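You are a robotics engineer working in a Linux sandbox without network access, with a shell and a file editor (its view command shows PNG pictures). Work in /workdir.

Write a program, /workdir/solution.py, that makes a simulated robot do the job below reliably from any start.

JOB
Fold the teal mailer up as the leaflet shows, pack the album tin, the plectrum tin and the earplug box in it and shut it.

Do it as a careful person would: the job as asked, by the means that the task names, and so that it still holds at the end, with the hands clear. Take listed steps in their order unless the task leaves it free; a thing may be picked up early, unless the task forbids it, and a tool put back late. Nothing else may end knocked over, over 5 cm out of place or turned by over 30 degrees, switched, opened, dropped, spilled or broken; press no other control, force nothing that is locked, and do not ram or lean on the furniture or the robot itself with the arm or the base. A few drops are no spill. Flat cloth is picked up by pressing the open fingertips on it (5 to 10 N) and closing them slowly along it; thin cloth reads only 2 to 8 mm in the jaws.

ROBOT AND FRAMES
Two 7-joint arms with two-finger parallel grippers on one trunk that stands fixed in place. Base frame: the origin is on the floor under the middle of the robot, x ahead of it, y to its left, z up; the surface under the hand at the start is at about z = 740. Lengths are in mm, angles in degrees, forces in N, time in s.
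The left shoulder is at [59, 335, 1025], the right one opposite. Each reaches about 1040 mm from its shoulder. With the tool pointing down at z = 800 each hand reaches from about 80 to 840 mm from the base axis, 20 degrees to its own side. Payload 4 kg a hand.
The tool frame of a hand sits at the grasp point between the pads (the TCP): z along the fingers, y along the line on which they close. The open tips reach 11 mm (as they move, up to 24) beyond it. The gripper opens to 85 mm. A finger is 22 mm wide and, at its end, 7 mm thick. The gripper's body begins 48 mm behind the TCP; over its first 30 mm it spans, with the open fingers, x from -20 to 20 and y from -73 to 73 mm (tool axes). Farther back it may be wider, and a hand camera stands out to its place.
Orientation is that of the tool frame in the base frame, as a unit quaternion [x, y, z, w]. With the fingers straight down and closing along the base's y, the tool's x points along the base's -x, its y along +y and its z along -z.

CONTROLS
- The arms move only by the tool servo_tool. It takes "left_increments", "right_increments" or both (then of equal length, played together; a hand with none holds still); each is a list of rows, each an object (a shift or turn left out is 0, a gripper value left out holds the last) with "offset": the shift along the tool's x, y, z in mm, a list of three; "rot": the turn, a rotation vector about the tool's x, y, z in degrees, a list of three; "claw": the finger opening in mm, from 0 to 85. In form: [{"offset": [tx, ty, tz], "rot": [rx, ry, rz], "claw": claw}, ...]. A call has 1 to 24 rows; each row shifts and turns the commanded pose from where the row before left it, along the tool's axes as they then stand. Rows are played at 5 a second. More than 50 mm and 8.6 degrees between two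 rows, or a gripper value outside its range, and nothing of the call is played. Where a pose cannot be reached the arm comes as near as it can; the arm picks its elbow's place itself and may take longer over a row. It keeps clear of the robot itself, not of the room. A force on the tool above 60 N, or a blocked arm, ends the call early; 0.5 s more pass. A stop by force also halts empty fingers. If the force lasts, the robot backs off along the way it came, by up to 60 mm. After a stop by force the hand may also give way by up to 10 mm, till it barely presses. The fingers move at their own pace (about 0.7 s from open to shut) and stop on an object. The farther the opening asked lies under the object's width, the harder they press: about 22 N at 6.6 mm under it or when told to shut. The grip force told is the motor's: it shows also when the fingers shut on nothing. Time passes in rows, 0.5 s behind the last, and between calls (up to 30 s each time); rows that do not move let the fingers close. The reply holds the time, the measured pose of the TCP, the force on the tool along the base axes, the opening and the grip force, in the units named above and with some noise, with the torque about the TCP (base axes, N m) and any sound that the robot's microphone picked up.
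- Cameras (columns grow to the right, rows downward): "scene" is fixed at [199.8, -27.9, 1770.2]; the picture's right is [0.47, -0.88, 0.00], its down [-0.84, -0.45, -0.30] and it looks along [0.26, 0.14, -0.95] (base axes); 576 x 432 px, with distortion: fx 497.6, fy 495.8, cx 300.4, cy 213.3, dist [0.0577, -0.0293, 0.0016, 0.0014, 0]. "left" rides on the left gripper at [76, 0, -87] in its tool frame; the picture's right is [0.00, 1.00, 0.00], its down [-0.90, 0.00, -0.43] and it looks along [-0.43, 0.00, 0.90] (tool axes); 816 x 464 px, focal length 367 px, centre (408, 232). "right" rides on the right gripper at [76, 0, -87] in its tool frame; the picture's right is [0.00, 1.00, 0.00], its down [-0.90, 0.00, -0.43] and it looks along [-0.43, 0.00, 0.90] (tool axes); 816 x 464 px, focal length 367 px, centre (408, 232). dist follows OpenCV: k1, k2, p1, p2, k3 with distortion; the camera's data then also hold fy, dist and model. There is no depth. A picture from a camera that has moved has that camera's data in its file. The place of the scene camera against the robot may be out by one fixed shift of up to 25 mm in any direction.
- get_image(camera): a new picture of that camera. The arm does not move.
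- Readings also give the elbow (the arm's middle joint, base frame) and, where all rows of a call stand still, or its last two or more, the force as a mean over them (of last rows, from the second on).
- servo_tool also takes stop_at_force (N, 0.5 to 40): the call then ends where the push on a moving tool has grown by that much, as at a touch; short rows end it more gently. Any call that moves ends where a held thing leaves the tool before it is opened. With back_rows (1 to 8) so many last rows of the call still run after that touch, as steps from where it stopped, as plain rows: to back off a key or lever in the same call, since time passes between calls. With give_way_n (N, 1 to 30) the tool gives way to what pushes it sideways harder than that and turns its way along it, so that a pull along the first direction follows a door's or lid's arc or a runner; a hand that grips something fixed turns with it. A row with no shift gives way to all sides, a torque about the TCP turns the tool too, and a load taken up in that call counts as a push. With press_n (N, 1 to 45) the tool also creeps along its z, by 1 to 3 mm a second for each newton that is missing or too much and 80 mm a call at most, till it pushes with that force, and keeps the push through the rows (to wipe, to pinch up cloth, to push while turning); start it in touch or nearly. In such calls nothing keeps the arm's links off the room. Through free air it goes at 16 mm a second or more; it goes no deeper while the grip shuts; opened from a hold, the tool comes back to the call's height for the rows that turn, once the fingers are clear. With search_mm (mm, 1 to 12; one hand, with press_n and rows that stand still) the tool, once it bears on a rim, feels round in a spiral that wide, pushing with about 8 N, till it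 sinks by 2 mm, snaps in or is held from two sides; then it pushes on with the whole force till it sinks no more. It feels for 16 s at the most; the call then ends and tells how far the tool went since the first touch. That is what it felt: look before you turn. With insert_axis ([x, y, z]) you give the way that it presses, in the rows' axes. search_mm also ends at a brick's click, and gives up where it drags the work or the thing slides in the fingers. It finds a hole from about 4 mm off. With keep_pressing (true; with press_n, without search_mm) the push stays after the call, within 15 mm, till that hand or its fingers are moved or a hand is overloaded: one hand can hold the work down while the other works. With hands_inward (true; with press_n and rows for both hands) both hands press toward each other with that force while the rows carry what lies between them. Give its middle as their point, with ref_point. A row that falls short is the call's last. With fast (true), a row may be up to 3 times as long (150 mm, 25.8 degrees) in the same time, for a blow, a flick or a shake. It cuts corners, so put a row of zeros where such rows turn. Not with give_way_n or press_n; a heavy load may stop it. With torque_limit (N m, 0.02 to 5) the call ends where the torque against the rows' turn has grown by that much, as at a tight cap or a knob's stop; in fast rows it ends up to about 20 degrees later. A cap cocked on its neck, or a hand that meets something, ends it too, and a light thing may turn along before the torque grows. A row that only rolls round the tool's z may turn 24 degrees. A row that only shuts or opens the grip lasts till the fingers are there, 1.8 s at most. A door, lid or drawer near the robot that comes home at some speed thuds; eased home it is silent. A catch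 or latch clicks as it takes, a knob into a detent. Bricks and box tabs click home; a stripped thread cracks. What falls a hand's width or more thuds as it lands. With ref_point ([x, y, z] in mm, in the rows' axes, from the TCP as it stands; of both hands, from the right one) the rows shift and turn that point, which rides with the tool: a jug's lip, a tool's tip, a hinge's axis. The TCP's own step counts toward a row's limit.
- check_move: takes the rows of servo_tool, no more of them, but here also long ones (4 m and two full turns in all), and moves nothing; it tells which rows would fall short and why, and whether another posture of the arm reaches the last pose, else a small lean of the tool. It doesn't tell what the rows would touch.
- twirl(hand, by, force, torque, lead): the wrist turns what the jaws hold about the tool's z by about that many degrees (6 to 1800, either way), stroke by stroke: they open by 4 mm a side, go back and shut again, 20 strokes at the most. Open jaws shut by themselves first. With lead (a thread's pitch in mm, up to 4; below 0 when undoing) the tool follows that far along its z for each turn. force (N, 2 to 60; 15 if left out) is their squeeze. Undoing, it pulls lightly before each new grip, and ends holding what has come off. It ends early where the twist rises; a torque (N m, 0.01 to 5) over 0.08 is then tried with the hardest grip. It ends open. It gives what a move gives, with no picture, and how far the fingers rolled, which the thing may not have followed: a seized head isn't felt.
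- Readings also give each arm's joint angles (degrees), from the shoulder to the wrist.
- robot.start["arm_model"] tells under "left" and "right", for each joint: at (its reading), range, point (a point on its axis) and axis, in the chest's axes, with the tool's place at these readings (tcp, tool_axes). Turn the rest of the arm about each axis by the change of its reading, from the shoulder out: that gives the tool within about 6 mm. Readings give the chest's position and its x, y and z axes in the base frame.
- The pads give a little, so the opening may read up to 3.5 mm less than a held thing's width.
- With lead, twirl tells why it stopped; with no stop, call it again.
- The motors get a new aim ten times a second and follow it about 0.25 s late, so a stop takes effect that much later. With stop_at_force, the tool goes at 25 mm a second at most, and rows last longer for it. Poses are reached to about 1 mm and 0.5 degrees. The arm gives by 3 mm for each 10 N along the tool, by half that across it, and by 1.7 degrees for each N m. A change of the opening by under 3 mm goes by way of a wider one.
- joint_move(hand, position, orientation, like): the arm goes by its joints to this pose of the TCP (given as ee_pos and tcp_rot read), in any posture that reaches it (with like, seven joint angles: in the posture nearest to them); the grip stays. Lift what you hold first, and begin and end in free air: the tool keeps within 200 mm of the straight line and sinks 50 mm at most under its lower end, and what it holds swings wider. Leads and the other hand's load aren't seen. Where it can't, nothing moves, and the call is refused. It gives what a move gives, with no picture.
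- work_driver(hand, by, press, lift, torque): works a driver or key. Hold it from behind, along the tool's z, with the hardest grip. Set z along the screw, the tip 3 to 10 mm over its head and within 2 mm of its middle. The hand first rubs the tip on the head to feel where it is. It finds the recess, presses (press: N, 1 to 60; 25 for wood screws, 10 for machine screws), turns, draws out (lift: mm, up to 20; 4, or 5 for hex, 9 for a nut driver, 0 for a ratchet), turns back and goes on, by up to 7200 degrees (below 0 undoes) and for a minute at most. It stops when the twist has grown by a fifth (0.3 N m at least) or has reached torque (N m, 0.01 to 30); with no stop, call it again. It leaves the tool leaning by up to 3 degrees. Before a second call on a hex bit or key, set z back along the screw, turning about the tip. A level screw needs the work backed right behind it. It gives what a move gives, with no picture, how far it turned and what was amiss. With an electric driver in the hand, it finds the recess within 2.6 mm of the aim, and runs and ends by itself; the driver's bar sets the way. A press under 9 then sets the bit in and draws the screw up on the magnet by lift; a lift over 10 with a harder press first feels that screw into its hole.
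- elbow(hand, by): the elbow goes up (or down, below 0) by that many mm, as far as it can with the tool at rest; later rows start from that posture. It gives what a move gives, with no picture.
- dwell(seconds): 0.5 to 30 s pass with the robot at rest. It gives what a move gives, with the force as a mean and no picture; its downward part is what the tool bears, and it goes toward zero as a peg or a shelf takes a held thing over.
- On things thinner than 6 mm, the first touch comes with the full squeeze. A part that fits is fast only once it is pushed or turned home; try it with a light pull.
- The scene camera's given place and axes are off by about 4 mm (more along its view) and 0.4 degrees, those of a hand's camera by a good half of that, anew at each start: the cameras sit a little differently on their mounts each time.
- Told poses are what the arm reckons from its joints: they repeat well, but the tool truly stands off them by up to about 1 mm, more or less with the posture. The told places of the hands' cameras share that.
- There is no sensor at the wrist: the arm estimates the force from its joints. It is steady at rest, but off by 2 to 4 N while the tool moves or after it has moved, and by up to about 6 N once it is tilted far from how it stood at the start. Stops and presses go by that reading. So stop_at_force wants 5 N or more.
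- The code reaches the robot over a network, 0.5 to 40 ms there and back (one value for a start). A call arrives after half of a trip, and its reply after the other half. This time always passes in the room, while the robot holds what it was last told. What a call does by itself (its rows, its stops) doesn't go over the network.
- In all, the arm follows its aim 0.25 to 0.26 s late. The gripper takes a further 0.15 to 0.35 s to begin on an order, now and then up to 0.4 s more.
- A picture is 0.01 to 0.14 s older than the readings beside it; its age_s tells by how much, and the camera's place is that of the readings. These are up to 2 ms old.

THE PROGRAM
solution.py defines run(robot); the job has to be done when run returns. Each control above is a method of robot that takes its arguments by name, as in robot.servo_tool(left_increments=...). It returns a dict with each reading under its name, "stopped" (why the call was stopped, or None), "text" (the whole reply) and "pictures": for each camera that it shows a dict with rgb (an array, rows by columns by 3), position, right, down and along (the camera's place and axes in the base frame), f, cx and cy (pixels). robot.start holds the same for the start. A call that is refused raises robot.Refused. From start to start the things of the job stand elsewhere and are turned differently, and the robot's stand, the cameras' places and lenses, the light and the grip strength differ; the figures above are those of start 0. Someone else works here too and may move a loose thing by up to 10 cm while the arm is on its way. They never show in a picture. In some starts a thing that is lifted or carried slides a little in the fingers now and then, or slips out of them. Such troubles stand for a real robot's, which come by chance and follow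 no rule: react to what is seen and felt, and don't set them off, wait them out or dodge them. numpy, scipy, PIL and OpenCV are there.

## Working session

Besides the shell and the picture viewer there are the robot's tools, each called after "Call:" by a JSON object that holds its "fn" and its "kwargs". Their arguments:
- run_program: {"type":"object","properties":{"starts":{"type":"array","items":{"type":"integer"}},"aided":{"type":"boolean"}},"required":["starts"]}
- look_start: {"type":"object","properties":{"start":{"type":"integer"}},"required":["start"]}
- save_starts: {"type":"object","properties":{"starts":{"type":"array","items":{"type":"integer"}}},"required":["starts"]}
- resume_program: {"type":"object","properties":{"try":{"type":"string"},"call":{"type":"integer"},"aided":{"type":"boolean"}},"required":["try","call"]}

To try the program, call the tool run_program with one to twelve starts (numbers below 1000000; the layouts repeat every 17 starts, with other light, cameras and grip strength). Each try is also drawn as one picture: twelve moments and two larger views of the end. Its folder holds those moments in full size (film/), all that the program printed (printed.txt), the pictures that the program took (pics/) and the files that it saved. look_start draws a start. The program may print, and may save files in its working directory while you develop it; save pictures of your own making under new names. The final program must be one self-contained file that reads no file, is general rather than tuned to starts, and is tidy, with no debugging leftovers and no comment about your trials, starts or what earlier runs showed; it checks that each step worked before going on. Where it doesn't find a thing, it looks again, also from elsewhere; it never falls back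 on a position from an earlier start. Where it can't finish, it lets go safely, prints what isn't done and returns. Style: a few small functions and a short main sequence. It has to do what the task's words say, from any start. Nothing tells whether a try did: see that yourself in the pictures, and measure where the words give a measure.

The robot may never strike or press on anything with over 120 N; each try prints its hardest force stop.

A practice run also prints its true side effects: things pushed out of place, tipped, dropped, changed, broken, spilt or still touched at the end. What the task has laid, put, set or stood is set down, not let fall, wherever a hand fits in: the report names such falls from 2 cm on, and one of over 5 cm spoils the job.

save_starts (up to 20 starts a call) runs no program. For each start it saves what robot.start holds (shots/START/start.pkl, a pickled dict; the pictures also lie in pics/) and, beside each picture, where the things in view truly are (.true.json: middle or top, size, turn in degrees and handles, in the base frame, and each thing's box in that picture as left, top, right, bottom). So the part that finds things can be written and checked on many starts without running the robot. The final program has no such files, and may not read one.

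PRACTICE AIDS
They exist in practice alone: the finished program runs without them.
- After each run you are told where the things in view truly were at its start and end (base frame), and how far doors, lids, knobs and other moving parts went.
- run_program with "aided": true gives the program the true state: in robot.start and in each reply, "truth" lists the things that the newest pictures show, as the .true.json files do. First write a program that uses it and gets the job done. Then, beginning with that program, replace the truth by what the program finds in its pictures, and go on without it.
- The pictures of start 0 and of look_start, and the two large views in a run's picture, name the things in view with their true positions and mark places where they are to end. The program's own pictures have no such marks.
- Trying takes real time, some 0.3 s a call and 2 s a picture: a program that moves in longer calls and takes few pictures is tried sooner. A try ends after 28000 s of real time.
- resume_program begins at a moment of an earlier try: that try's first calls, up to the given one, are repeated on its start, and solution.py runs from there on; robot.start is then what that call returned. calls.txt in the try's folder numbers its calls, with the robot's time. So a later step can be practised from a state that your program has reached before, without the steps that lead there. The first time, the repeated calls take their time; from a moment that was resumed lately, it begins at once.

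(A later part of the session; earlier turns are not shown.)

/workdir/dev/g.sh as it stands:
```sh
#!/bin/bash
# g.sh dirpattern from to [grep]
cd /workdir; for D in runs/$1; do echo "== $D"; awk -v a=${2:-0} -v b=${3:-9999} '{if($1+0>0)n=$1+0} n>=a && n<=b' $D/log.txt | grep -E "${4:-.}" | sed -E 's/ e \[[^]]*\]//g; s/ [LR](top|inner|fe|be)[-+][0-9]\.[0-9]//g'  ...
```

Call:
{"fn": "run_program", "kwargs": {"starts": [19,21,22,23,26,27,28,33], "aided": true}}

```text
start 19: the program ran to its end; ended at 837 s after 377 calls; force stops 0; side effects: album tin was dropped, not set down; album tin was let fall 8 cm into its place; picture: runs/045_start19/film.png
truly, at the start (base frame, mm): teal mailer middle [406.0, 10.0, 741.0], turned -111.0 degrees; album tin middle [388.0, 336.0, 748.0], turned -154.0 degrees; teal mailer inside top [409.0, 9.0, 743.0], turned -111.0 degrees; plectrum tin middle [542.0, 280.0, 748.0], turned -9.0 degrees; earplug box middle [522.0, -356.0, 748.0], turned -160.0 degrees; teal mailer left inner wall middle [476.0, 193.0, 741.0], turned to 0.0 degrees (shut 90.0, open 0.0); teal mailer left wall top middle [462.0, 158.0, 741.0], turned to 0.0 degrees (shut 90.0, open 0.0); teal mailer left outer wall middle [448.0, 121.0, 741.0], turned to -0.0 degrees (shut 90.0, open 0.0); teal mailer left front ear middle [361.0, 139.0, 741.0], turned to -0.0 degrees (shut 90.0, open 0.0); teal mailer left back ear middle [525.0, 76.0, 741.0], turned to 0.0 degrees (shut 90.0, open 0.0); teal mailer right lid wing middle [535.0, -145.0, 741.0], turned to 0.0 degrees (shut 90.0, open 0.0); teal mailer right back ear middle [450.0, -118.0, 741.0], turned to 0.0 degrees (shut 90.0, open 0.0); teal mailer lid middle [571.0, -53.0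, 741.0], turned to -0.0 degrees (shut 90.0, open 0.0); teal mailer left lid wing middle [606.0, 38.0, 741.0], turned to 0.0 degrees (shut 90.0, open 0.0); teal mailer right wall top middle [349.0, -137.0, 741.0], turned to 0.0 degrees (shut 90.0, open 0.0); teal mailer back wall middle [489.0, -22.0, 741.0], turned to -0.0 degrees (shut 90.0, open 0.0)
truly, at the end (base frame, mm): teal mailer middle [478.0, 66.0, 741.0], turned -91.0 degrees; earplug box middle [483.0, 67.0, 783.0], turned 179.0 degrees; teal mailer right wall top middle [477.0, -14.0, 813.0], turned to 87.5 degrees (shut 90.0, open 0.0); teal mailer right outer wall middle [477.0, -17.0, 777.0], turned to 89.6 degrees (shut 90.0, open 0.0); teal mailer left wall top middle [479.0, 146.0, 813.0], turned to 88.6 degrees (shut 90.0, open 0.0); teal mailer right inner wall middle [477.0, -10.0, 778.0], turned to 91.9 degrees (shut 90.0, open 0.0); teal mailer right front ear middle [444.0, -13.0, 777.0], turned to 89.5 degrees (shut 90.0, open 0.0); teal mailer right lid wing middle [479.0, -5.0, 784.0], turned to 92.6 degrees (shut 90.0, open 0.0); teal mailer left lid wing middle [481.0, 137.0, 784.0], turned to 93.1 degrees (shut 90.0, open 0.0); teal mailer left outer wall middle [480.0, 150.0, 777.0], turned to 89.6 degrees (shut 90.0, open 0.0); teal mailer left inner wall middle [479.0, 143.0, 778.0], turned to 90.8 degrees (shut 90.0, open 0.0); teal mailer left front ear middle [447.0, 147.0, 777.0], turned to 89.5 degrees (shut 90.0, open 0.0); teal mailer lid middle [478.0, 66.0, 810.0], turned to 91.4 degrees (shut 90.0, open 0.0); teal mailer back wall middle [531.0, 65.0, 777.0], turned to 91.1 degrees (shut 90.0, open 0.0); teal mailer tuck flap middle [427.0, 67.0, 776.0], turned to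 88.2 degrees (shut 90.0, open 0.0); teal mailer front wall middle [422.0, 67.0, 777.0], turned to 86.2 degrees (shut 90.0, open 0.0)
truly, parts that move: teal mailer left inner wall turns from 90 (shut) to 0 (open) degrees: 0 at the start, 0 to 109.3 on the way, 90.8 at the end; teal mailer left wall top turns from 90 (shut) to 0 (open) degrees: 0 at the start, -0.9 to 99 on the way, 88.6 at the end; teal mailer left outer wall turns from 90 (shut) to 0 (open) degrees: -0 at the start, -1.1 to 90.3 on the way, 89.6 at the end; teal mailer left front ear turns from 90 (shut) to 0 (open) degrees: -0 at the start, -38.2 to 152.3 on the way, 89.5 at the end; teal mailer left back ear turns from 90 (shut) to 0 (open) degrees: 0 at the start, -27.8 to 151.6 on the way, 89.5 at the end; teal mailer right lid wing turns from 90 (shut) to 0 (open) degrees: 0 at the start, -2.1 to 159.9 on the way, 92.6 at the end; teal mailer right back ear turns from 90 (shut) to 0 (open) degrees: 0 at the start, -27.8 to 152.6 on the way, 89.5 at the end; teal mailer lid turns from 90 (shut) to 0 (open) degrees: -0 at the start, -53.6 to 91.5 on the way, 91.4 at the end
Could not pack the earplug box: the earplug box did not get into the mailer.
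Could not pack the earplug box: the earplug box did not get into the mailer.
Could not pack the earplug box: the earplug box did not get into the mailer.
The mailer is folded, packed and shut.

start 21: the program ran to its end; ended at 924 s after 376 calls; force stops 0; side effects: album tin was dropped, not set down; plectrum tin was dropped, not set down; album tin was let fall 7 cm into its place; plectrum tin was let fall 7 cm into its place; picture: runs/045_start21/film.png
truly, at the start (base frame, mm): teal mailer middle [527.0, -48.0, 741.0], turned -81.0 degrees; album tin middle [505.0, 252.0, 748.0], turned -147.0 degrees; teal mailer inside top [531.0, -48.0, 743.0], turned -81.0 degrees; plectrum tin middle [605.0, 205.0, 748.0], turned 96.0 degrees; earplug box middle [572.0, -366.0, 748.0], turned -163.0 degrees; teal mailer right wall top middle [552.0, -204.0, 741.0], turned to 0.0 degrees (shut 90.0, open 0.0); teal mailer right outer wall middle [546.0, -166.0, 741.0], turned to -0.0 degrees (shut 90.0, open 0.0); teal mailer right front ear middle [457.0, -165.0, 741.0], turned to -0.0 degrees (shut 90.0, open 0.0); teal mailer right inner wall middle [559.0, -242.0, 741.0], turned to 0.0 degrees (shut 90.0, open 0.0); teal mailer right back ear middle [631.0, -137.0, 741.0], turned to 0.0 degrees (shut 90.0, open 0.0); teal mailer front wall middle [439.0, -63.0, 741.0], turned to 0.0 degrees (shut 90.0, open 0.0); teal mailer back wall middle [615.0, -34.0, 741.0], turned to -0.0 degrees (shut 90.0, open 0.0); teal mailer left inner wall middle [495.0, 145.0, 741.0], turned to 0.0 degrees (shut 90.0, open 0.0); teal mailer left wall top middle [501.0, 107.0, 741.0], turned to 0.0 degrees (shut 90.0, open 0.0); teal mailer right lid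 wing middle [717.0, -117.0, 741.0], turned to 0.0 degrees (shut 90.0, open 0.0); teal mailer left outer wall middle [508.0, 69.0, 741.0], turned to -0.0 degrees (shut 90.0, open 0.0)
truly, at the end (base frame, mm): teal mailer middle [524.0, -61.0, 741.0], turned -90.0 degrees; album tin middle [527.0, -18.0, 768.0], turned -176.0 degrees; teal mailer inside top [528.0, -61.0, 743.0], turned -90.0 degrees; plectrum tin middle [530.0, 1.0, 761.0], turned 4.0 degrees; earplug box middle [572.0, -366.0, 748.0], turned -163.0 degrees; teal mailer tuck flap middle [628.0, -60.0, 941.0], turned to 0.9 degrees (shut 90.0, open 0.0); teal mailer right lid wing middle [601.0, -159.0, 861.0], turned to -0.9 degrees (shut 90.0, open 0.0); teal mailer right wall top middle [525.0, -141.0, 813.0], turned to 82.0 degrees (shut 90.0, open 0.0); teal mailer lid middle [600.0, -60.0, 862.0], turned to -17.2 degrees (shut 90.0, open 0.0); teal mailer left lid wing middle [599.0, 38.0, 861.0], turned to 0.0 degrees (shut 90.0, open 0.0); teal mailer right inner wall middle [525.0, -137.0, 779.0], turned to 97.4 degrees (shut 90.0, open 0.0); teal mailer left wall top middle [524.0, 19.0, 813.0], turned to 86.7 degrees (shut 90.0, open 0.0); teal mailer right outer wall middle [525.0, -144.0, 777.0], turned to 89.7 degrees (shut 90.0, open 0.0); teal mailer front wall middle [471.0, -61.0, 777.0], turned to 90.8 degrees (shut 90.0, open 0.0); teal mailer right back ear middle [557.0, -141.0, 777.0], turned to 89.5 degrees (shut 90.0, open 0.0); teal mailer left outer wall middle [524.0, 23.0, 777.0], turned to 89.6 degrees (shut 90.0, open 0.0)
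truly, parts that move: teal mailer right wall top turns from 90 (shut) to 0 (open) degrees: 0 at the start, -0.1 to 93.9 on the way, 82 at the end; teal mailer right outer wall turns from 90 (shut) to 0 (open) degrees: -0 at the start, -0 to 90.3 on the way, 89.7 at the end; teal mailer right front ear turns from 90 (shut) to 0 (open) degrees: -0 at the start, -26 to 145.8 on the way, 89.5 at the end; teal mailer right inner wall turns from 90 (shut) to 0 (open) degrees: 0 at the start, 0 to 108.3 on the way, 97.4 at the end; teal mailer right back ear turns from 90 (shut) to 0 (open) degrees: 0 at the start, -25.7 to 153.4 on the way, 89.5 at the end; teal mailer front wall turns from 90 (shut) to 0 (open) degrees: 0 at the start, -0.2 to 147.7 on the way, 90.8 at the end; teal mailer back wall turns from 90 (shut) to 0 (open) degrees: -0 at the start, -0 to 89.6 on the way, 87.2 at the end; teal mailer left inner wall turns from 90 (shut) to 0 (open) degrees: 0 at the start, 0 to 108.9 on the way, 92.7 at the end
Could not pack the plectrum tin: the plectrum tin did not get into the mailer.
Could not pack the plectrum tin: not everything was found on the table.
Could not pack the plectrum tin: not everything was found on the table.
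Could not pack the plectrum tin: not everything was found on the table.
Could not pack the plectrum tin: not everything was found on the table.
Could not pack the plectrum tin: not everything was found on the table.
Could not pack the plectrum tin: not everything was found on the table.
Not done: pack the plectrum tin, pack the earplug box, fold the tuck flap and the wings, shut the lid.

start 22: the program ran to its end; ended at 771 s after 340 calls; force stops 0; side effects: earplug box was dropped, not set down; earplug box was let fall 8 cm into its place; picture: runs/045_start22/film.png
truly, at the start (base frame, mm): teal mailer middle [606.0, 45.0, 741.0], turned 84.0 degrees; album tin middle [472.0, 372.0, 748.0], turned -73.0 degrees; teal mailer inside top [602.0, 45.0, 743.0], turned 84.0 degrees; plectrum tin middle [631.0, 377.0, 748.0], turned 129.0 degrees; earplug box middle [405.0, -175.0, 748.0], turned -42.0 degrees; teal mailer left lid wing middle [421.0, -36.0, 741.0], turned to 0.0 degrees (shut 90.0, open 0.0); teal mailer left back ear middle [509.0, -50.0, 741.0], turned to 0.0 degrees (shut 90.0, open 0.0); teal mailer right lid wing middle [440.0, 160.0, 741.0], turned to 0.0 degrees (shut 90.0, open 0.0); teal mailer left inner wall middle [587.0, -151.0, 741.0], turned to 0.0 degrees (shut 90.0, open 0.0); teal mailer left wall top middle [591.0, -112.0, 741.0], turned to 0.0 degrees (shut 90.0, open 0.0); teal mailer right back ear middle [529.0, 157.0, 741.0], turned to 0.0 degrees (shut 90.0, open 0.0); teal mailer left outer wall middle [595.0, -74.0, 741.0], turned to -0.0 degrees (shut 90.0, open 0.0); teal mailer right inner wall middle [625.0, 240.0, 741.0], turned to 0.0 degrees (shut 90.0, open 0.0); teal mailer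 right wall top middle [622.0, 202.0, 741.0], turned to 0.0 degrees (shut 90.0, open 0.0); teal mailer lid middle [430.0, 62.0, 741.0], turned to -0.0 degrees (shut 90.0, open 0.0); teal mailer back wall middle [517.0, 53.0, 741.0], turned to -0.0 degrees (shut 90.0, open 0.0)
truly, at the end (base frame, mm): teal mailer middle [483.0, 86.0, 741.0], turned -86.0 degrees; album tin middle [484.0, 85.0, 751.0], turned -177.0 degrees; plectrum tin middle [486.0, 86.0, 767.0], turned 4.0 degrees; earplug box middle [483.0, 49.0, 764.0], turned 4.0 degrees; teal mailer right wall top middle [488.0, 6.0, 813.0], turned to 89.2 degrees (shut 90.0, open 0.0); teal mailer right outer wall middle [488.0, 2.0, 777.0], turned to 89.6 degrees (shut 90.0, open 0.0); teal mailer right front ear middle [457.0, 4.0, 776.0], turned to 89.5 degrees (shut 90.0, open 0.0); teal mailer right inner wall middle [488.0, 9.0, 778.0], turned to 90.2 degrees (shut 90.0, open 0.0); teal mailer left wall top middle [478.0, 166.0, 813.0], turned to 89.9 degrees (shut 90.0, open 0.0); teal mailer right lid wing middle [489.0, 16.0, 784.0], turned to 93.6 degrees (shut 90.0, open 0.0); teal mailer left lid wing middle [480.0, 156.0, 784.0], turned to 93.5 degrees (shut 90.0, open 0.0); teal mailer left outer wall middle [478.0, 169.0, 777.0], turned to 89.6 degrees (shut 90.0, open 0.0); teal mailer left inner wall middle [478.0, 162.0, 778.0], turned to 89.5 degrees (shut 90.0, open 0.0); key switch middle [487.0, -395.0, 754.0], turned -90.0 degrees; teal mailer lid middle [483.0, 86.0, 810.0], turned to 91.4 degrees (shut 90.0, open 0.0); key switch middle [487.0, -425.0, 754.0], turned -90.0 degrees
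truly, parts that move: teal mailer left lid wing turns from 90 (shut) to 0 (open) degrees: 0 at the start, 0 to 160.4 on the way, 93.5 at the end; teal mailer left back ear turns from 90 (shut) to 0 (open) degrees: 0 at the start, -50.9 to 151.8 on the way, 89.5 at the end; teal mailer right lid wing turns from 90 (shut) to 0 (open) degrees: 0 at the start, -0.5 to 160.1 on the way, 93.6 at the end; teal mailer left inner wall turns from 90 (shut) to 0 (open) degrees: 0 at the start, 0 to 108.4 on the way, 89.5 at the end; teal mailer left wall top turns from 90 (shut) to 0 (open) degrees: 0 at the start, -1 to 99.1 on the way, 89.9 at the end; teal mailer right back ear turns from 90 (shut) to 0 (open) degrees: 0 at the start, -50.9 to 150.1 on the way, 89.5 at the end; teal mailer left outer wall turns from 90 (shut) to 0 (open) degrees: -0 at the start, -0.7 to 90.4 on the way, 89.6 at the end; teal mailer right inner wall turns from 90 (shut) to 0 (open) degrees: 0 at the start, -0.1 to 103 on the way, 90.2 at the end
Could not fold the back wall up: the album tin was not set down.
Could not fold the back wall up: the album tin was not set down.
The mailer is folded, packed and shut.

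start 23: the program ran to its end; ended at 943 s after 436 calls; force stops 0; side effects: none; picture: runs/045_start23/film.png
truly, at the start (base frame, mm): teal mailer middle [388.0, -44.0, 741.0], turned -117.0 degrees; album tin middle [336.0, 299.0, 748.0], turned -7.0 degrees; teal mailer inside top [392.0, -46.0, 743.0], turned -117.0 degrees; plectrum tin middle [597.0, 161.0, 748.0], turned -158.0 degrees; earplug box middle [419.0, -300.0, 748.0], turned -172.0 degrees; teal mailer right lid wing middle [502.0, -212.0, 741.0], turned to 0.0 degrees (shut 90.0, open 0.0); teal mailer left inner wall middle [477.0, 131.0, 741.0], turned to 0.0 degrees (shut 90.0, open 0.0); teal mailer right back ear middle [420.0, -177.0, 741.0], turned to 0.0 degrees (shut 90.0, open 0.0); teal mailer left wall top middle [460.0, 97.0, 741.0], turned to 0.0 degrees (shut 90.0, open 0.0); teal mailer lid middle [547.0, -124.0, 741.0], turned to -0.0 degrees (shut 90.0, open 0.0); teal mailer left outer wall middle [442.0, 62.0, 741.0], turned to -0.0 degrees (shut 90.0, open 0.0); teal mailer tuck flap middle [622.0, -162.0, 741.0], turned to -0.0 degrees (shut 90.0, open 0.0); teal mailer back wall middle [468.0, -85.0, 741.0], turned to -0.0 degrees (shut 90.0, open 0.0); teal mailer left front ear middle [357.0, 88.0, 741.0], turned to -0.0 degrees (shut 90.0, open 0.0); teal mailer right wall top middle [317.0, -185.0, 741.0], turned to 0.0 degrees (shut 90.0, open 0.0); teal mailer right outer wall middle [335.0, -150.0, 741.0], turned to -0.0 degrees (shut 90.0, open 0.0)
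truly, at the end (base frame, mm): teal mailer middle [480.0, -55.0, 741.0], turned -90.0 degrees; album tin middle [482.0, -55.0, 751.0], turned 0.0 degrees; earplug box middle [483.0, -54.0, 783.0], turned -180.0 degrees; teal mailer right wall top middle [480.0, -135.0, 812.0], turned to 93.2 degrees (shut 90.0, open 0.0); teal mailer right outer wall middle [480.0, -139.0, 777.0], turned to 89.6 degrees (shut 90.0, open 0.0); teal mailer right inner wall middle [480.0, -132.0, 777.0], turned to 86.2 degrees (shut 90.0, open 0.0); teal mailer right front ear middle [450.0, -135.0, 776.0], turned to 89.5 degrees (shut 90.0, open 0.0); teal mailer right lid wing middle [483.0, -125.0, 784.0], turned to 93.9 degrees (shut 90.0, open 0.0); teal mailer left wall top middle [480.0, 25.0, 813.0], turned to 88.7 degrees (shut 90.0, open 0.0); key switch middle [437.0, -495.0, 754.0], turned -90.0 degrees; key switch middle [387.0, -495.0, 754.0], turned -90.0 degrees; teal mailer left lid wing middle [483.0, 16.0, 784.0], turned to 92.4 degrees (shut 90.0, open 0.0); teal mailer left outer wall middle [480.0, 28.0, 777.0], turned to 89.6 degrees (shut 90.0, open 0.0); key switch middle [437.0, -525.0, 754.0], turned -90.0 degrees; teal mailer left inner wall middle [480.0, 21.0, 778.0], turned to 90.7 degrees (shut 90.0, open 0.0); teal mailer lid middle [481.0, -55.0, 810.0], turned to 92.2 degrees (shut 90.0, open 0.0)
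truly, parts that move: teal mailer right lid wing turns from 90 (shut) to 0 (open) degrees: 0 at the start, -2.1 to 162.1 on the way, 93.9 at the end; teal mailer left inner wall turns from 90 (shut) to 0 (open) degrees: 0 at the start, 0 to 109.1 on the way, 90.7 at the end; teal mailer right back ear turns from 90 (shut) to 0 (open) degrees: 0 at the start, -27.9 to 153.1 on the way, 89.5 at the end; teal mailer left wall top turns from 90 (shut) to 0 (open) degrees: 0 at the start, -1 to 99.1 on the way, 88.7 at the end; teal mailer lid turns from 90 (shut) to 0 (open) degrees: -0 at the start, -54.3 to 92.3 on the way, 92.2 at the end; teal mailer left outer wall turns from 90 (shut) to 0 (open) degrees: -0 at the start, -1.1 to 90.3 on the way, 89.6 at the end; teal mailer tuck flap turns from 90 (shut) to 0 (open) degrees: -0 at the start, -0 to 115.9 on the way, 87.4 at the end; teal mailer back wall turns from 90 (shut) to 0 (open) degrees: -0 at the start, -0 to 91 on the way, 90.3 at the end
Could not pack the album tin: the album tin did not get into the mailer.
Could not pack the album tin: the album tin did not get into the mailer.
Could not pack the album tin: the album tin did not get into the mailer.
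Could not pack the plectrum tin: the plectrum tin did not get into the mailer.
The mailer is folded, packed and shut.

start 26: the program ran to its end; ended at 1049 s after 488 calls; force stops 0; side effects: plectrum tin was dropped, not set down; plectrum tin was let fall 8 cm into its place; picture: runs/045_start26/film.png
truly, at the start (base frame, mm): teal mailer middle [462.0, -98.0, 741.0], turned -19.0 degrees; album tin middle [393.0, 206.0, 748.0], turned 103.0 degrees; teal mailer inside top [464.0, -95.0, 743.0], turned -19.0 degrees; plectrum tin middle [335.0, 76.0, 748.0], turned -109.0 degrees; earplug box middle [350.0, -295.0, 748.0], turned 144.0 degrees; teal mailer tuck flap middle [546.0, 149.0, 741.0], turned to -0.0 degrees (shut 90.0, open 0.0); teal mailer lid middle [519.0, 70.0, 741.0], turned to -0.0 degrees (shut 90.0, open 0.0); teal mailer right front ear middle [533.0, -215.0, 741.0], turned to -0.0 degrees (shut 90.0, open 0.0); teal mailer left lid wing middle [426.0, 101.0, 741.0], turned to 0.0 degrees (shut 90.0, open 0.0); pink knob middle [572.0, -485.0, 748.0], turned 90.0 degrees; teal mailer right lid wing middle [612.0, 38.0, 741.0], turned to 0.0 degrees (shut 90.0, open 0.0); key switch middle [487.0, -495.0, 754.0], turned -90.0 degrees; teal mailer back wall middle [491.0, -13.0, 741.0], turned to -0.0 degrees (shut 90.0, open 0.0); key switch middle [437.0, -495.0, 754.0], turned -90.0 degrees; key switch middle [487.0, -525.0, 754.0], turned -90.0 degrees; teal mailer front wall middle [434.0, -183.0, 741.0], turned to 0.0 degrees (shut 90.0, open 0.0)
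truly, at the end (base frame, mm): teal mailer middle [479.0, 61.0, 741.0], turned -90.0 degrees; album tin middle [483.0, 61.0, 751.0], turned 0.0 degrees; earplug box middle [483.0, 61.0, 767.0], turned -179.0 degrees; teal mailer right wall top middle [480.0, -19.0, 813.0], turned to 89.0 degrees (shut 90.0, open 0.0); teal mailer right outer wall middle [480.0, -22.0, 777.0], turned to 89.6 degrees (shut 90.0, open 0.0); teal mailer right front ear middle [450.0, -19.0, 776.0], turned to 89.5 degrees (shut 90.0, open 0.0); teal mailer right inner wall middle [480.0, -15.0, 778.0], turned to 90.4 degrees (shut 90.0, open 0.0); teal mailer left wall top middle [479.0, 141.0, 813.0], turned to 88.6 degrees (shut 90.0, open 0.0); teal mailer right lid wing middle [482.0, -10.0, 784.0], turned to 92.9 degrees (shut 90.0, open 0.0); teal mailer left lid wing middle [481.0, 132.0, 784.0], turned to 92.7 degrees (shut 90.0, open 0.0); teal mailer left outer wall middle [479.0, 145.0, 777.0], turned to 89.6 degrees (shut 90.0, open 0.0); teal mailer left inner wall middle [479.0, 138.0, 778.0], turned to 90.8 degrees (shut 90.0, open 0.0); teal mailer lid middle [480.0, 61.0, 810.0], turned to 91.3 degrees (shut 90.0, open 0.0); teal mailer back wall middle [533.0, 62.0, 777.0], turned to 91.1 degrees (shut 90.0, open 0.0); teal mailer tuck flap middle [428.0, 61.0, 776.0], turned to 88.3 degrees (shut 90.0, open 0.0); teal mailer front wall middle [425.0, 61.0, 777.0], turned to 89.2 degrees (shut 90.0, open 0.0)
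truly, parts that move: teal mailer tuck flap turns from 90 (shut) to 0 (open) degrees: -0 at the start, -0 to 114.1 on the way, 88.3 at the end; teal mailer lid turns from 90 (shut) to 0 (open) degrees: -0 at the start, -52.2 to 91.5 on the way, 91.3 at the end; teal mailer right front ear turns from 90 (shut) to 0 (open) degrees: -0 at the start, -40.4 to 144.5 on the way, 89.5 at the end; teal mailer left lid wing turns from 90 (shut) to 0 (open) degrees: 0 at the start, 0 to 160.2 on the way, 92.7 at the end; teal mailer right lid wing turns from 90 (shut) to 0 (open) degrees: 0 at the start, -1.8 to 160.3 on the way, 92.9 at the end; teal mailer back wall turns from 90 (shut) to 0 (open) degrees: -0 at the start, -0 to 91.1 on the way, 91.1 at the end; teal mailer front wall turns from 90 (shut) to 0 (open) degrees: 0 at the start, 0 to 152 on the way, 89.2 at the end; teal mailer right wall top turns from 90 (shut) to 0 (open) degrees: 0 at the start, -0.1 to 96.9 on the way, 89 at the end
Could not pack the album tin: the album tin did not get into the mailer.
Could not pack the plectrum tin: the plectrum tin did not get into the mailer.
Could not pack the plectrum tin: the plectrum tin did not get into the mailer.
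Could not pack the plectrum tin: the plectrum tin did not get into the mailer.
Could not pack the plectrum tin: the plectrum tin did not get into the mailer.
Could not pack the earplug box: the earplug box did not get into the mailer.
The mailer is folded, packed and shut.

start 27: the program ran to its end; ended at 661 s after 292 calls; force stops 0; side effects: none; picture: runs/045_start27/film.png
truly, at the start (base frame, mm): teal mailer middle [538.0, 18.0, 741.0], turned 97.0 degrees; album tin middle [347.0, 206.0, 748.0], turned -178.0 degrees; teal mailer inside top [534.0, 17.0, 743.0], turned 97.0 degrees; plectrum tin middle [685.0, 255.0, 748.0], turned -32.0 degrees; earplug box middle [366.0, -230.0, 748.0], turned 177.0 degrees; teal mailer left wall top middle [558.0, -139.0, 741.0], turned to 0.0 degrees (shut 90.0, open 0.0); teal mailer left inner wall middle [563.0, -177.0, 741.0], turned to 0.0 degrees (shut 90.0, open 0.0); teal mailer right inner wall middle [514.0, 212.0, 741.0], turned to 0.0 degrees (shut 90.0, open 0.0); teal mailer right wall top middle [518.0, 174.0, 741.0], turned to 0.0 degrees (shut 90.0, open 0.0); teal mailer left outer wall middle [553.0, -100.0, 741.0], turned to -0.0 degrees (shut 90.0, open 0.0); teal mailer left back ear middle [464.0, -96.0, 741.0], turned to 0.0 degrees (shut 90.0, open 0.0); teal mailer right outer wall middle [523.0, 136.0, 741.0], turned to -0.0 degrees (shut 90.0, open 0.0); teal mailer right back ear middle [438.0, 110.0, 741.0], turned to 0.0 degrees (shut 90.0, open 0.0); teal mailer left front ear middle [639.0, -74.0, 741.0], turned to -0.0 degrees (shut 90.0, open 0.0); teal mailer right front ear middle [613.0, 132.0, 741.0], turned to -0.0 degrees (shut 90.0, open 0.0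); teal mailer left lid wing middle [375.0, -102.0, 741.0], turned to 0.0 degrees (shut 90.0, open 0.0)
truly, at the end (base frame, mm): teal mailer middle [467.0, -9.0, 741.0], turned -86.0 degrees; album tin middle [323.0, 300.0, 748.0], turned 180.0 degrees; teal mailer inside top [471.0, -8.0, 743.0], turned -86.0 degrees; plectrum tin middle [685.0, 255.0, 748.0], turned -32.0 degrees; earplug box middle [343.0, -381.0, 748.0], turned -180.0 degrees; teal mailer right wall top middle [473.0, -89.0, 813.0], turned to 84.5 degrees (shut 90.0, open 0.0); teal mailer right lid wing middle [545.0, -102.0, 862.0], turned to -0.9 degrees (shut 90.0, open 0.0); teal mailer right outer wall middle [474.0, -92.0, 777.0], turned to 89.6 degrees (shut 90.0, open 0.0); teal mailer right inner wall middle [473.0, -85.0, 778.0], turned to 94.9 degrees (shut 90.0, open 0.0); teal mailer right back ear middle [505.0, -86.0, 777.0], turned to 89.5 degrees (shut 90.0, open 0.0); teal mailer tuck flap middle [560.0, -2.0, 944.0], turned to 0.6 degrees (shut 90.0, open 0.0); teal mailer front wall middle [414.0, -13.0, 777.0], turned to 90.5 degrees (shut 90.0, open 0.0); teal mailer lid middle [538.0, -4.0, 863.0], turned to -13.0 degrees (shut 90.0, open 0.0); teal mailer left lid wing middle [531.0, 94.0, 863.0], turned to 0.0 degrees (shut 90.0, open 0.0); teal mailer left wall top middle [462.0, 71.0, 813.0], turned to 87.5 degrees (shut 90.0, open 0.0); key switch middle [487.0, -545.0, 754.0], turned -90.0 degrees
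truly, parts that move: teal mailer left wall top turns from 90 (shut) to 0 (open) degrees: 0 at the start, -0.9 to 97.8 on the way, 87.5 at the end; teal mailer left inner wall turns from 90 (shut) to 0 (open) degrees: 0 at the start, 0 to 108.8 on the way, 91.9 at the end; teal mailer right inner wall turns from 90 (shut) to 0 (open) degrees: 0 at the start, 0 to 109.9 on the way, 94.9 at the end; teal mailer right wall top turns from 90 (shut) to 0 (open) degrees: 0 at the start, 0 to 94.2 on the way, 84.5 at the end; teal mailer left outer wall turns from 90 (shut) to 0 (open) degrees: -0 at the start, -6.8 to 90 on the way, 89.6 at the end; teal mailer left back ear turns from 90 (shut) to 0 (open) degrees: 0 at the start, -13.1 to 151.8 on the way, 89.5 at the end; teal mailer right outer wall turns from 90 (shut) to 0 (open) degrees: -0 at the start, -0 to 90.3 on the way, 89.6 at the end; teal mailer right back ear turns from 90 (shut) to 0 (open) degrees: 0 at the start, -13.1 to 152.5 on the way, 89.5 at the end
Could not pack the album tin: a pose was out of reach.
Could not pack the album tin: a pose was out of reach.
Could not pack the album tin: a pose was out of reach.
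Could not pack the album tin: a pose was out of reach.
Could not pack the album tin: a pose was out of reach.
Could not pack the album tin: a pose was out of reach.
Could not pack the album tin: a pose was out of reach.
Not done: pack the album tin, pack the plectrum tin, pack the earplug box, fold the tuck flap and the wings, shut the lid.

start 28: the program ran to its end; ended at 1398 s after 646 calls; force stops 0; side effects: plectrum tin was dropped, not set down; plectrum tin was let fall 7 cm into its place; picture: runs/045_start28/film.png
truly, at the start (base frame, mm): teal mailer middle [379.0, 177.0, 741.0], turned -118.0 degrees; album tin middle [390.0, 452.0, 748.0], turned -56.0 degrees; teal mailer inside top [382.0, 175.0, 743.0], turned -118.0 degrees; plectrum tin middle [652.0, 350.0, 748.0], turned 98.0 degrees; earplug box middle [446.0, -239.0, 748.0], turned 86.0 degrees; teal mailer right back ear middle [407.0, 44.0, 741.0], turned to 0.0 degrees (shut 90.0, open 0.0); teal mailer right outer wall middle [322.0, 72.0, 741.0], turned to -0.0 degrees (shut 90.0, open 0.0); teal mailer right wall top middle [304.0, 38.0, 741.0], turned to 0.0 degrees (shut 90.0, open 0.0); teal mailer right inner wall middle [285.0, 5.0, 741.0], turned to 0.0 degrees (shut 90.0, open 0.0); teal mailer right lid wing middle [488.0, 6.0, 741.0], turned to 0.0 degrees (shut 90.0, open 0.0); teal mailer back wall middle [458.0, 134.0, 741.0], turned to -0.0 degrees (shut 90.0, open 0.0); teal mailer right front ear middle [252.0, 128.0, 741.0], turned to -0.0 degrees (shut 90.0, open 0.0); teal mailer lid middle [535.0, 93.0, 741.0], turned to -0.0 degrees (shut 90.0, open 0.0); teal mailer front wall middle [300.0, 219.0, 741.0], turned to 0.0 degrees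 (shut 90.0, open 0.0); orange t-shirt middle [502.0, 798.0, 766.0], its own corners (two of the hem, then the upper outer ends) [[457.0, 819.0, 742.0], [508.0, 785.0, 767.0], [413.0, 888.0, 742.0], [472.0, 715.0, 741.0]], the middle of its top edge [582.0, 896.0, 743.0], 20% lying open; teal mailer left inner wall middle [472.0, 349.0, 741.0], turned to 0.0 degrees (shut 90.0, open 0.0)
truly, at the end (base frame, mm): teal mailer middle [479.0, 42.0, 741.0], turned -91.0 degrees; album tin middle [481.0, 45.0, 751.0], turned 178.0 degrees; teal mailer inside top [483.0, 42.0, 743.0], turned -91.0 degrees; plectrum tin middle [473.0, 51.0, 767.0], turned -7.0 degrees; earplug box middle [643.0, -253.0, 748.0], turned 180.0 degrees; teal mailer left lid wing middle [558.0, 140.0, 860.0], turned to -0.0 degrees (shut 90.0, open 0.0); teal mailer tuck flap middle [591.0, 41.0, 938.0], turned to 0.8 degrees (shut 90.0, open 0.0); teal mailer right lid wing middle [556.0, -57.0, 860.0], turned to -0.6 degrees (shut 90.0, open 0.0); teal mailer lid middle [557.0, 41.0, 860.0], turned to -20.8 degrees (shut 90.0, open 0.0); teal mailer left wall top middle [479.0, 122.0, 812.0], turned to 92.7 degrees (shut 90.0, open 0.0); teal mailer left back ear middle [511.0, 122.0, 777.0], turned to 89.5 degrees (shut 90.0, open 0.0); teal mailer left outer wall middle [479.0, 126.0, 777.0], turned to 89.6 degrees (shut 90.0, open 0.0); teal mailer left inner wall middle [479.0, 118.0, 777.0], turned to 86.7 degrees (shut 90.0, open 0.0); teal mailer right wall top middle [478.0, -38.0, 813.0], turned to 83.3 degrees (shut 90.0, open 0.0); pink knob middle [572.0, -385.0, 748.0], turned 90.0 degrees; teal mailer back wall middle [534.0, 42.0, 777.0], turned to 87.1 degrees (shut 90.0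, open 0.0)
truly, parts that move: teal mailer right back ear turns from 90 (shut) to 0 (open) degrees: 0 at the start, -29.9 to 150 on the way, 89.5 at the end; teal mailer right outer wall turns from 90 (shut) to 0 (open) degrees: -0 at the start, -0.2 to 90.3 on the way, 89.6 at the end; teal mailer right wall top turns from 90 (shut) to 0 (open) degrees: 0 at the start, -0.1 to 95.2 on the way, 83.3 at the end; teal mailer right inner wall turns from 90 (shut) to 0 (open) degrees: 0 at the start, 0 to 109.9 on the way, 96.1 at the end; teal mailer right lid wing turns from 90 (shut) to 0 (open) degrees: 0 at the start, -1.9 to 13.4 on the way, -0.6 at the end; teal mailer back wall turns from 90 (shut) to 0 (open) degrees: -0 at the start, -0 to 88.7 on the way, 87.1 at the end; teal mailer right front ear turns from 90 (shut) to 0 (open) degrees: -0 at the start, -34 to 144.9 on the way, 89.5 at the end; teal mailer lid turns from 90 (shut) to 0 (open) degrees: -0 at the start, -54 to 33.3 on the way, -20.8 at the end
Could not fold the back wall up: a pose was out of reach.
Could not pack the album tin: the album tin did not get into the mailer.
Could not pack the plectrum tin: the plectrum tin cannot be made out.
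Could not pack the plectrum tin: a pose was out of reach.
Could not pack the plectrum tin: the plectrum tin did not get into the mailer.
Could not pack the plectrum tin: the plectrum tin cannot be made out.
Could not pack the plectrum tin: the plectrum tin cannot be made out.
Could not pack the plectrum tin: the plectrum tin cannot be made out.
Could not pack the plectrum tin: the plectrum tin cannot be made out.
Not done: pack the plectrum tin, pack the earplug box, fold the tuck flap and the wings, shut the lid.

start 33: the program ran to its end; ended at 880 s after 395 calls; force stops 0; side effects: earplug box was dropped, not set down; earplug box was let fall 8 cm into its place; picture: runs/045_start33/film.png
truly, at the start (base frame, mm): teal mailer middle [573.0, -48.0, 741.0], turned -132.0 degrees; album tin middle [450.0, 226.0, 748.0], turned -22.0 degrees; teal mailer inside top [576.0, -51.0, 743.0], turned -132.0 degrees; plectrum tin middle [824.0, 259.0, 748.0], turned -117.0 degrees; earplug box middle [600.0, -357.0, 748.0], turned 41.0 degrees; teal mailer right wall top middle [467.0, -165.0, 741.0], turned to 0.0 degrees (shut 90.0, open 0.0); teal mailer right outer wall middle [493.0, -136.0, 741.0], turned to -0.0 degrees (shut 90.0, open 0.0); teal mailer right back ear middle [568.0, -184.0, 741.0], turned to 0.0 degrees (shut 90.0, open 0.0); teal mailer right inner wall middle [441.0, -193.0, 741.0], turned to 0.0 degrees (shut 90.0, open 0.0); teal mailer right lid wing middle [637.0, -240.0, 741.0], turned to 0.0 degrees (shut 90.0, open 0.0); teal mailer left front ear middle [578.0, 88.0, 741.0], turned to -0.0 degrees (shut 90.0, open 0.0); teal mailer right front ear middle [438.0, -66.0, 741.0], turned to -0.0 degrees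 (shut 90.0, open 0.0); teal mailer back wall middle [639.0, -109.0, 741.0], turned to -0.0 degrees (shut 90.0, open 0.0); teal mailer lid middle [704.0, -168.0, 741.0], turned to -0.0 degrees (shut 90.0, open 0.0); teal mailer front wall middle [507.0, 12.0, 741.0], turned to 0.0 degrees (shut 90.0, open 0.0); teal mailer left wall top middle [680.0, 68.0, 741.0], turned to 0.0 degrees (shut 90.0, open 0.0)
truly, at the end (base frame, mm): teal mailer middle [527.0, 59.0, 741.0], turned -90.0 degrees; album tin middle [530.0, 59.0, 751.0], turned 0.0 degrees; plectrum tin middle [530.0, 62.0, 767.0], turned 179.0 degrees; earplug box middle [525.0, 17.0, 760.0], turned -180.0 degrees; teal mailer right wall top middle [527.0, -22.0, 813.0], turned to 84.5 degrees (shut 90.0, open 0.0); teal mailer right outer wall middle [527.0, -25.0, 777.0], turned to 89.6 degrees (shut 90.0, open 0.0); teal mailer right inner wall middle [527.0, -18.0, 778.0], turned to 94.9 degrees (shut 90.0, open 0.0); teal mailer right front ear middle [497.0, -22.0, 776.0], turned to 89.5 degrees (shut 90.0, open 0.0); teal mailer left wall top middle [527.0, 139.0, 813.0], turned to 87.7 degrees (shut 90.0, open 0.0); teal mailer right lid wing middle [529.0, -12.0, 784.0], turned to 92.6 degrees (shut 90.0, open 0.0); teal mailer left lid wing middle [529.0, 129.0, 784.0], turned to 93.0 degrees (shut 90.0, open 0.0); teal mailer left outer wall middle [527.0, 142.0, 777.0], turned to 89.6 degrees (shut 90.0, open 0.0); teal mailer left inner wall middle [527.0, 135.0, 778.0], turned to 91.7 degrees (shut 90.0, open 0.0); teal mailer lid middle [527.0, 59.0, 810.0], turned to 91.4 degrees (shut 90.0, open 0.0); teal mailer back wall middle [581.0, 59.0, 777.0], turned to 91.1 degrees (shut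 90.0, open 0.0); teal mailer tuck flap middle [476.0, 58.0, 776.0], turned to 88.2 degrees (shut 90.0, open 0.0)
truly, parts that move: teal mailer right wall top turns from 90 (shut) to 0 (open) degrees: 0 at the start, 0 to 93.6 on the way, 84.5 at the end; teal mailer right outer wall turns from 90 (shut) to 0 (open) degrees: -0 at the start, -0 to 90.4 on the way, 89.6 at the end; teal mailer right back ear turns from 90 (shut) to 0 (open) degrees: 0 at the start, -27.8 to 155.5 on the way, 89.5 at the end; teal mailer right inner wall turns from 90 (shut) to 0 (open) degrees: 0 at the start, -0.1 to 109.4 on the way, 94.9 at the end; teal mailer right lid wing turns from 90 (shut) to 0 (open) degrees: 0 at the start, -2.3 to 162.2 on the way, 92.6 at the end; teal mailer left front ear turns from 90 (shut) to 0 (open) degrees: -0 at the start, -28.9 to 152.1 on the way, 89.5 at the end; teal mailer right front ear turns from 90 (shut) to 0 (open) degrees: -0 at the start, -28.9 to 144.5 on the way, 89.5 at the end; teal mailer back wall turns from 90 (shut) to 0 (open) degrees: -0 at the start, -0 to 91.1 on the way, 91.1 at the end
Could not fold the back wall up: the lid did not come up.
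Could not pack the earplug box: the earplug box did not get into the mailer.
Could not pack the earplug box: the earplug box did not get into the mailer.
The mailer is folded, packed and shut.
```

```bash
cd /workdir && ls && wc -l src/* && W=170 dev/g.sh '045_start27' 0 2000 'PRINT|DROP|!' | tail -30
```

```text
dev
old
pics
runs
shots
solution.py
src
start0
  256 src/a_core.py
  221 src/b_see.py
  212 src/c_know.py
  230 src/d_fold.py
  157 src/e_pack.py
   97 src/f_shut.py
   41 src/g_main.py
 1214 total
== runs/045_start27
84 199s raise_front R [-10.8 -131.4 33.7] w 53.3 F [-2.4 0.2 -0.9] BOX [465.0 -7.7 -87.4 0.0] front=26 !stopped in row 3 (right hand): the held thing left the tool; the c
137 323s roll_side R [80.1 -7.8 30.3] w 9.7 F [0.1 -4.1 19.8] Rinner=100 Rtop=81 !heard: click, click
185 434s roll_side L [-80.1 -8.3 29.7] w 9.7 F [-2.5 -2.7 19.8] !heard: click, click
200 466s pick L [-318.4 -119.6 35.4] w 82.1 F [2.0 1.8 -0.3] !left hand out of reach, approached as far as the arm can: row 1 (row 1: joint 4 at its end (1 is at the shou
  # PRINT Could not pack the album tin: a pose was out of reach.
215 500s pick L [-318.3 -121.0 51.2] w 76.0 F [-1.0 2.1 -0.6] !left hand out of reach, approached as far as the arm can: row 5 (row 5: joint 4 at its end (1 is at the sho
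  # PRINT Could not pack the album tin: a pose was out of reach.
230 531s pick L [-317.9 -121.5 51.3] w 76.0 F [-1.3 1.6 -1.9] !left hand out of reach, approached as far as the arm can: row 5 (row 5: joint 4 at its end (1 is at the sho
  # PRINT Could not pack the album tin: a pose was out of reach.
245 562s pick L [-318.2 -121.2 51.0] w 76.0 F [1.7 0.6 0.8] !left hand out of reach, approached as far as the arm can: row 5 (row 5: joint 4 at its end (1 is at the shoul
  # PRINT Could not pack the album tin: a pose was out of reach.
260 594s pick L [-317.6 -121.4 51.6] w 76.0 F [0.4 -0.0 1.8] !left hand out of reach, approached as far as the arm can: row 5 (row 5: joint 4 at its end (1 is at the shou
  # PRINT Could not pack the album tin: a pose was out of reach.
275 626s pick L [-317.2 -121.3 51.5] w 76.0 F [-1.6 0.6 1.5] !left hand out of reach, approached as far as the arm can: row 5 (row 5: joint 4 at its end (1 is at the shou
  # PRINT Could not pack the album tin: a pose was out of reach.
290 658s pick L [-317.7 -121.4 51.3] w 76.0 F [-0.9 2.3 -0.1] !left hand out of reach, approached as far as the arm can: row 5 (row 5: joint 4 at its end (1 is at the sho
  # PRINT Could not pack the album tin: a pose was out of reach.
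  # PRINT Not done: pack the album tin, pack the plectrum tin, pack the earplug box, fold the tuck flap and the wings, shut the lid.
```

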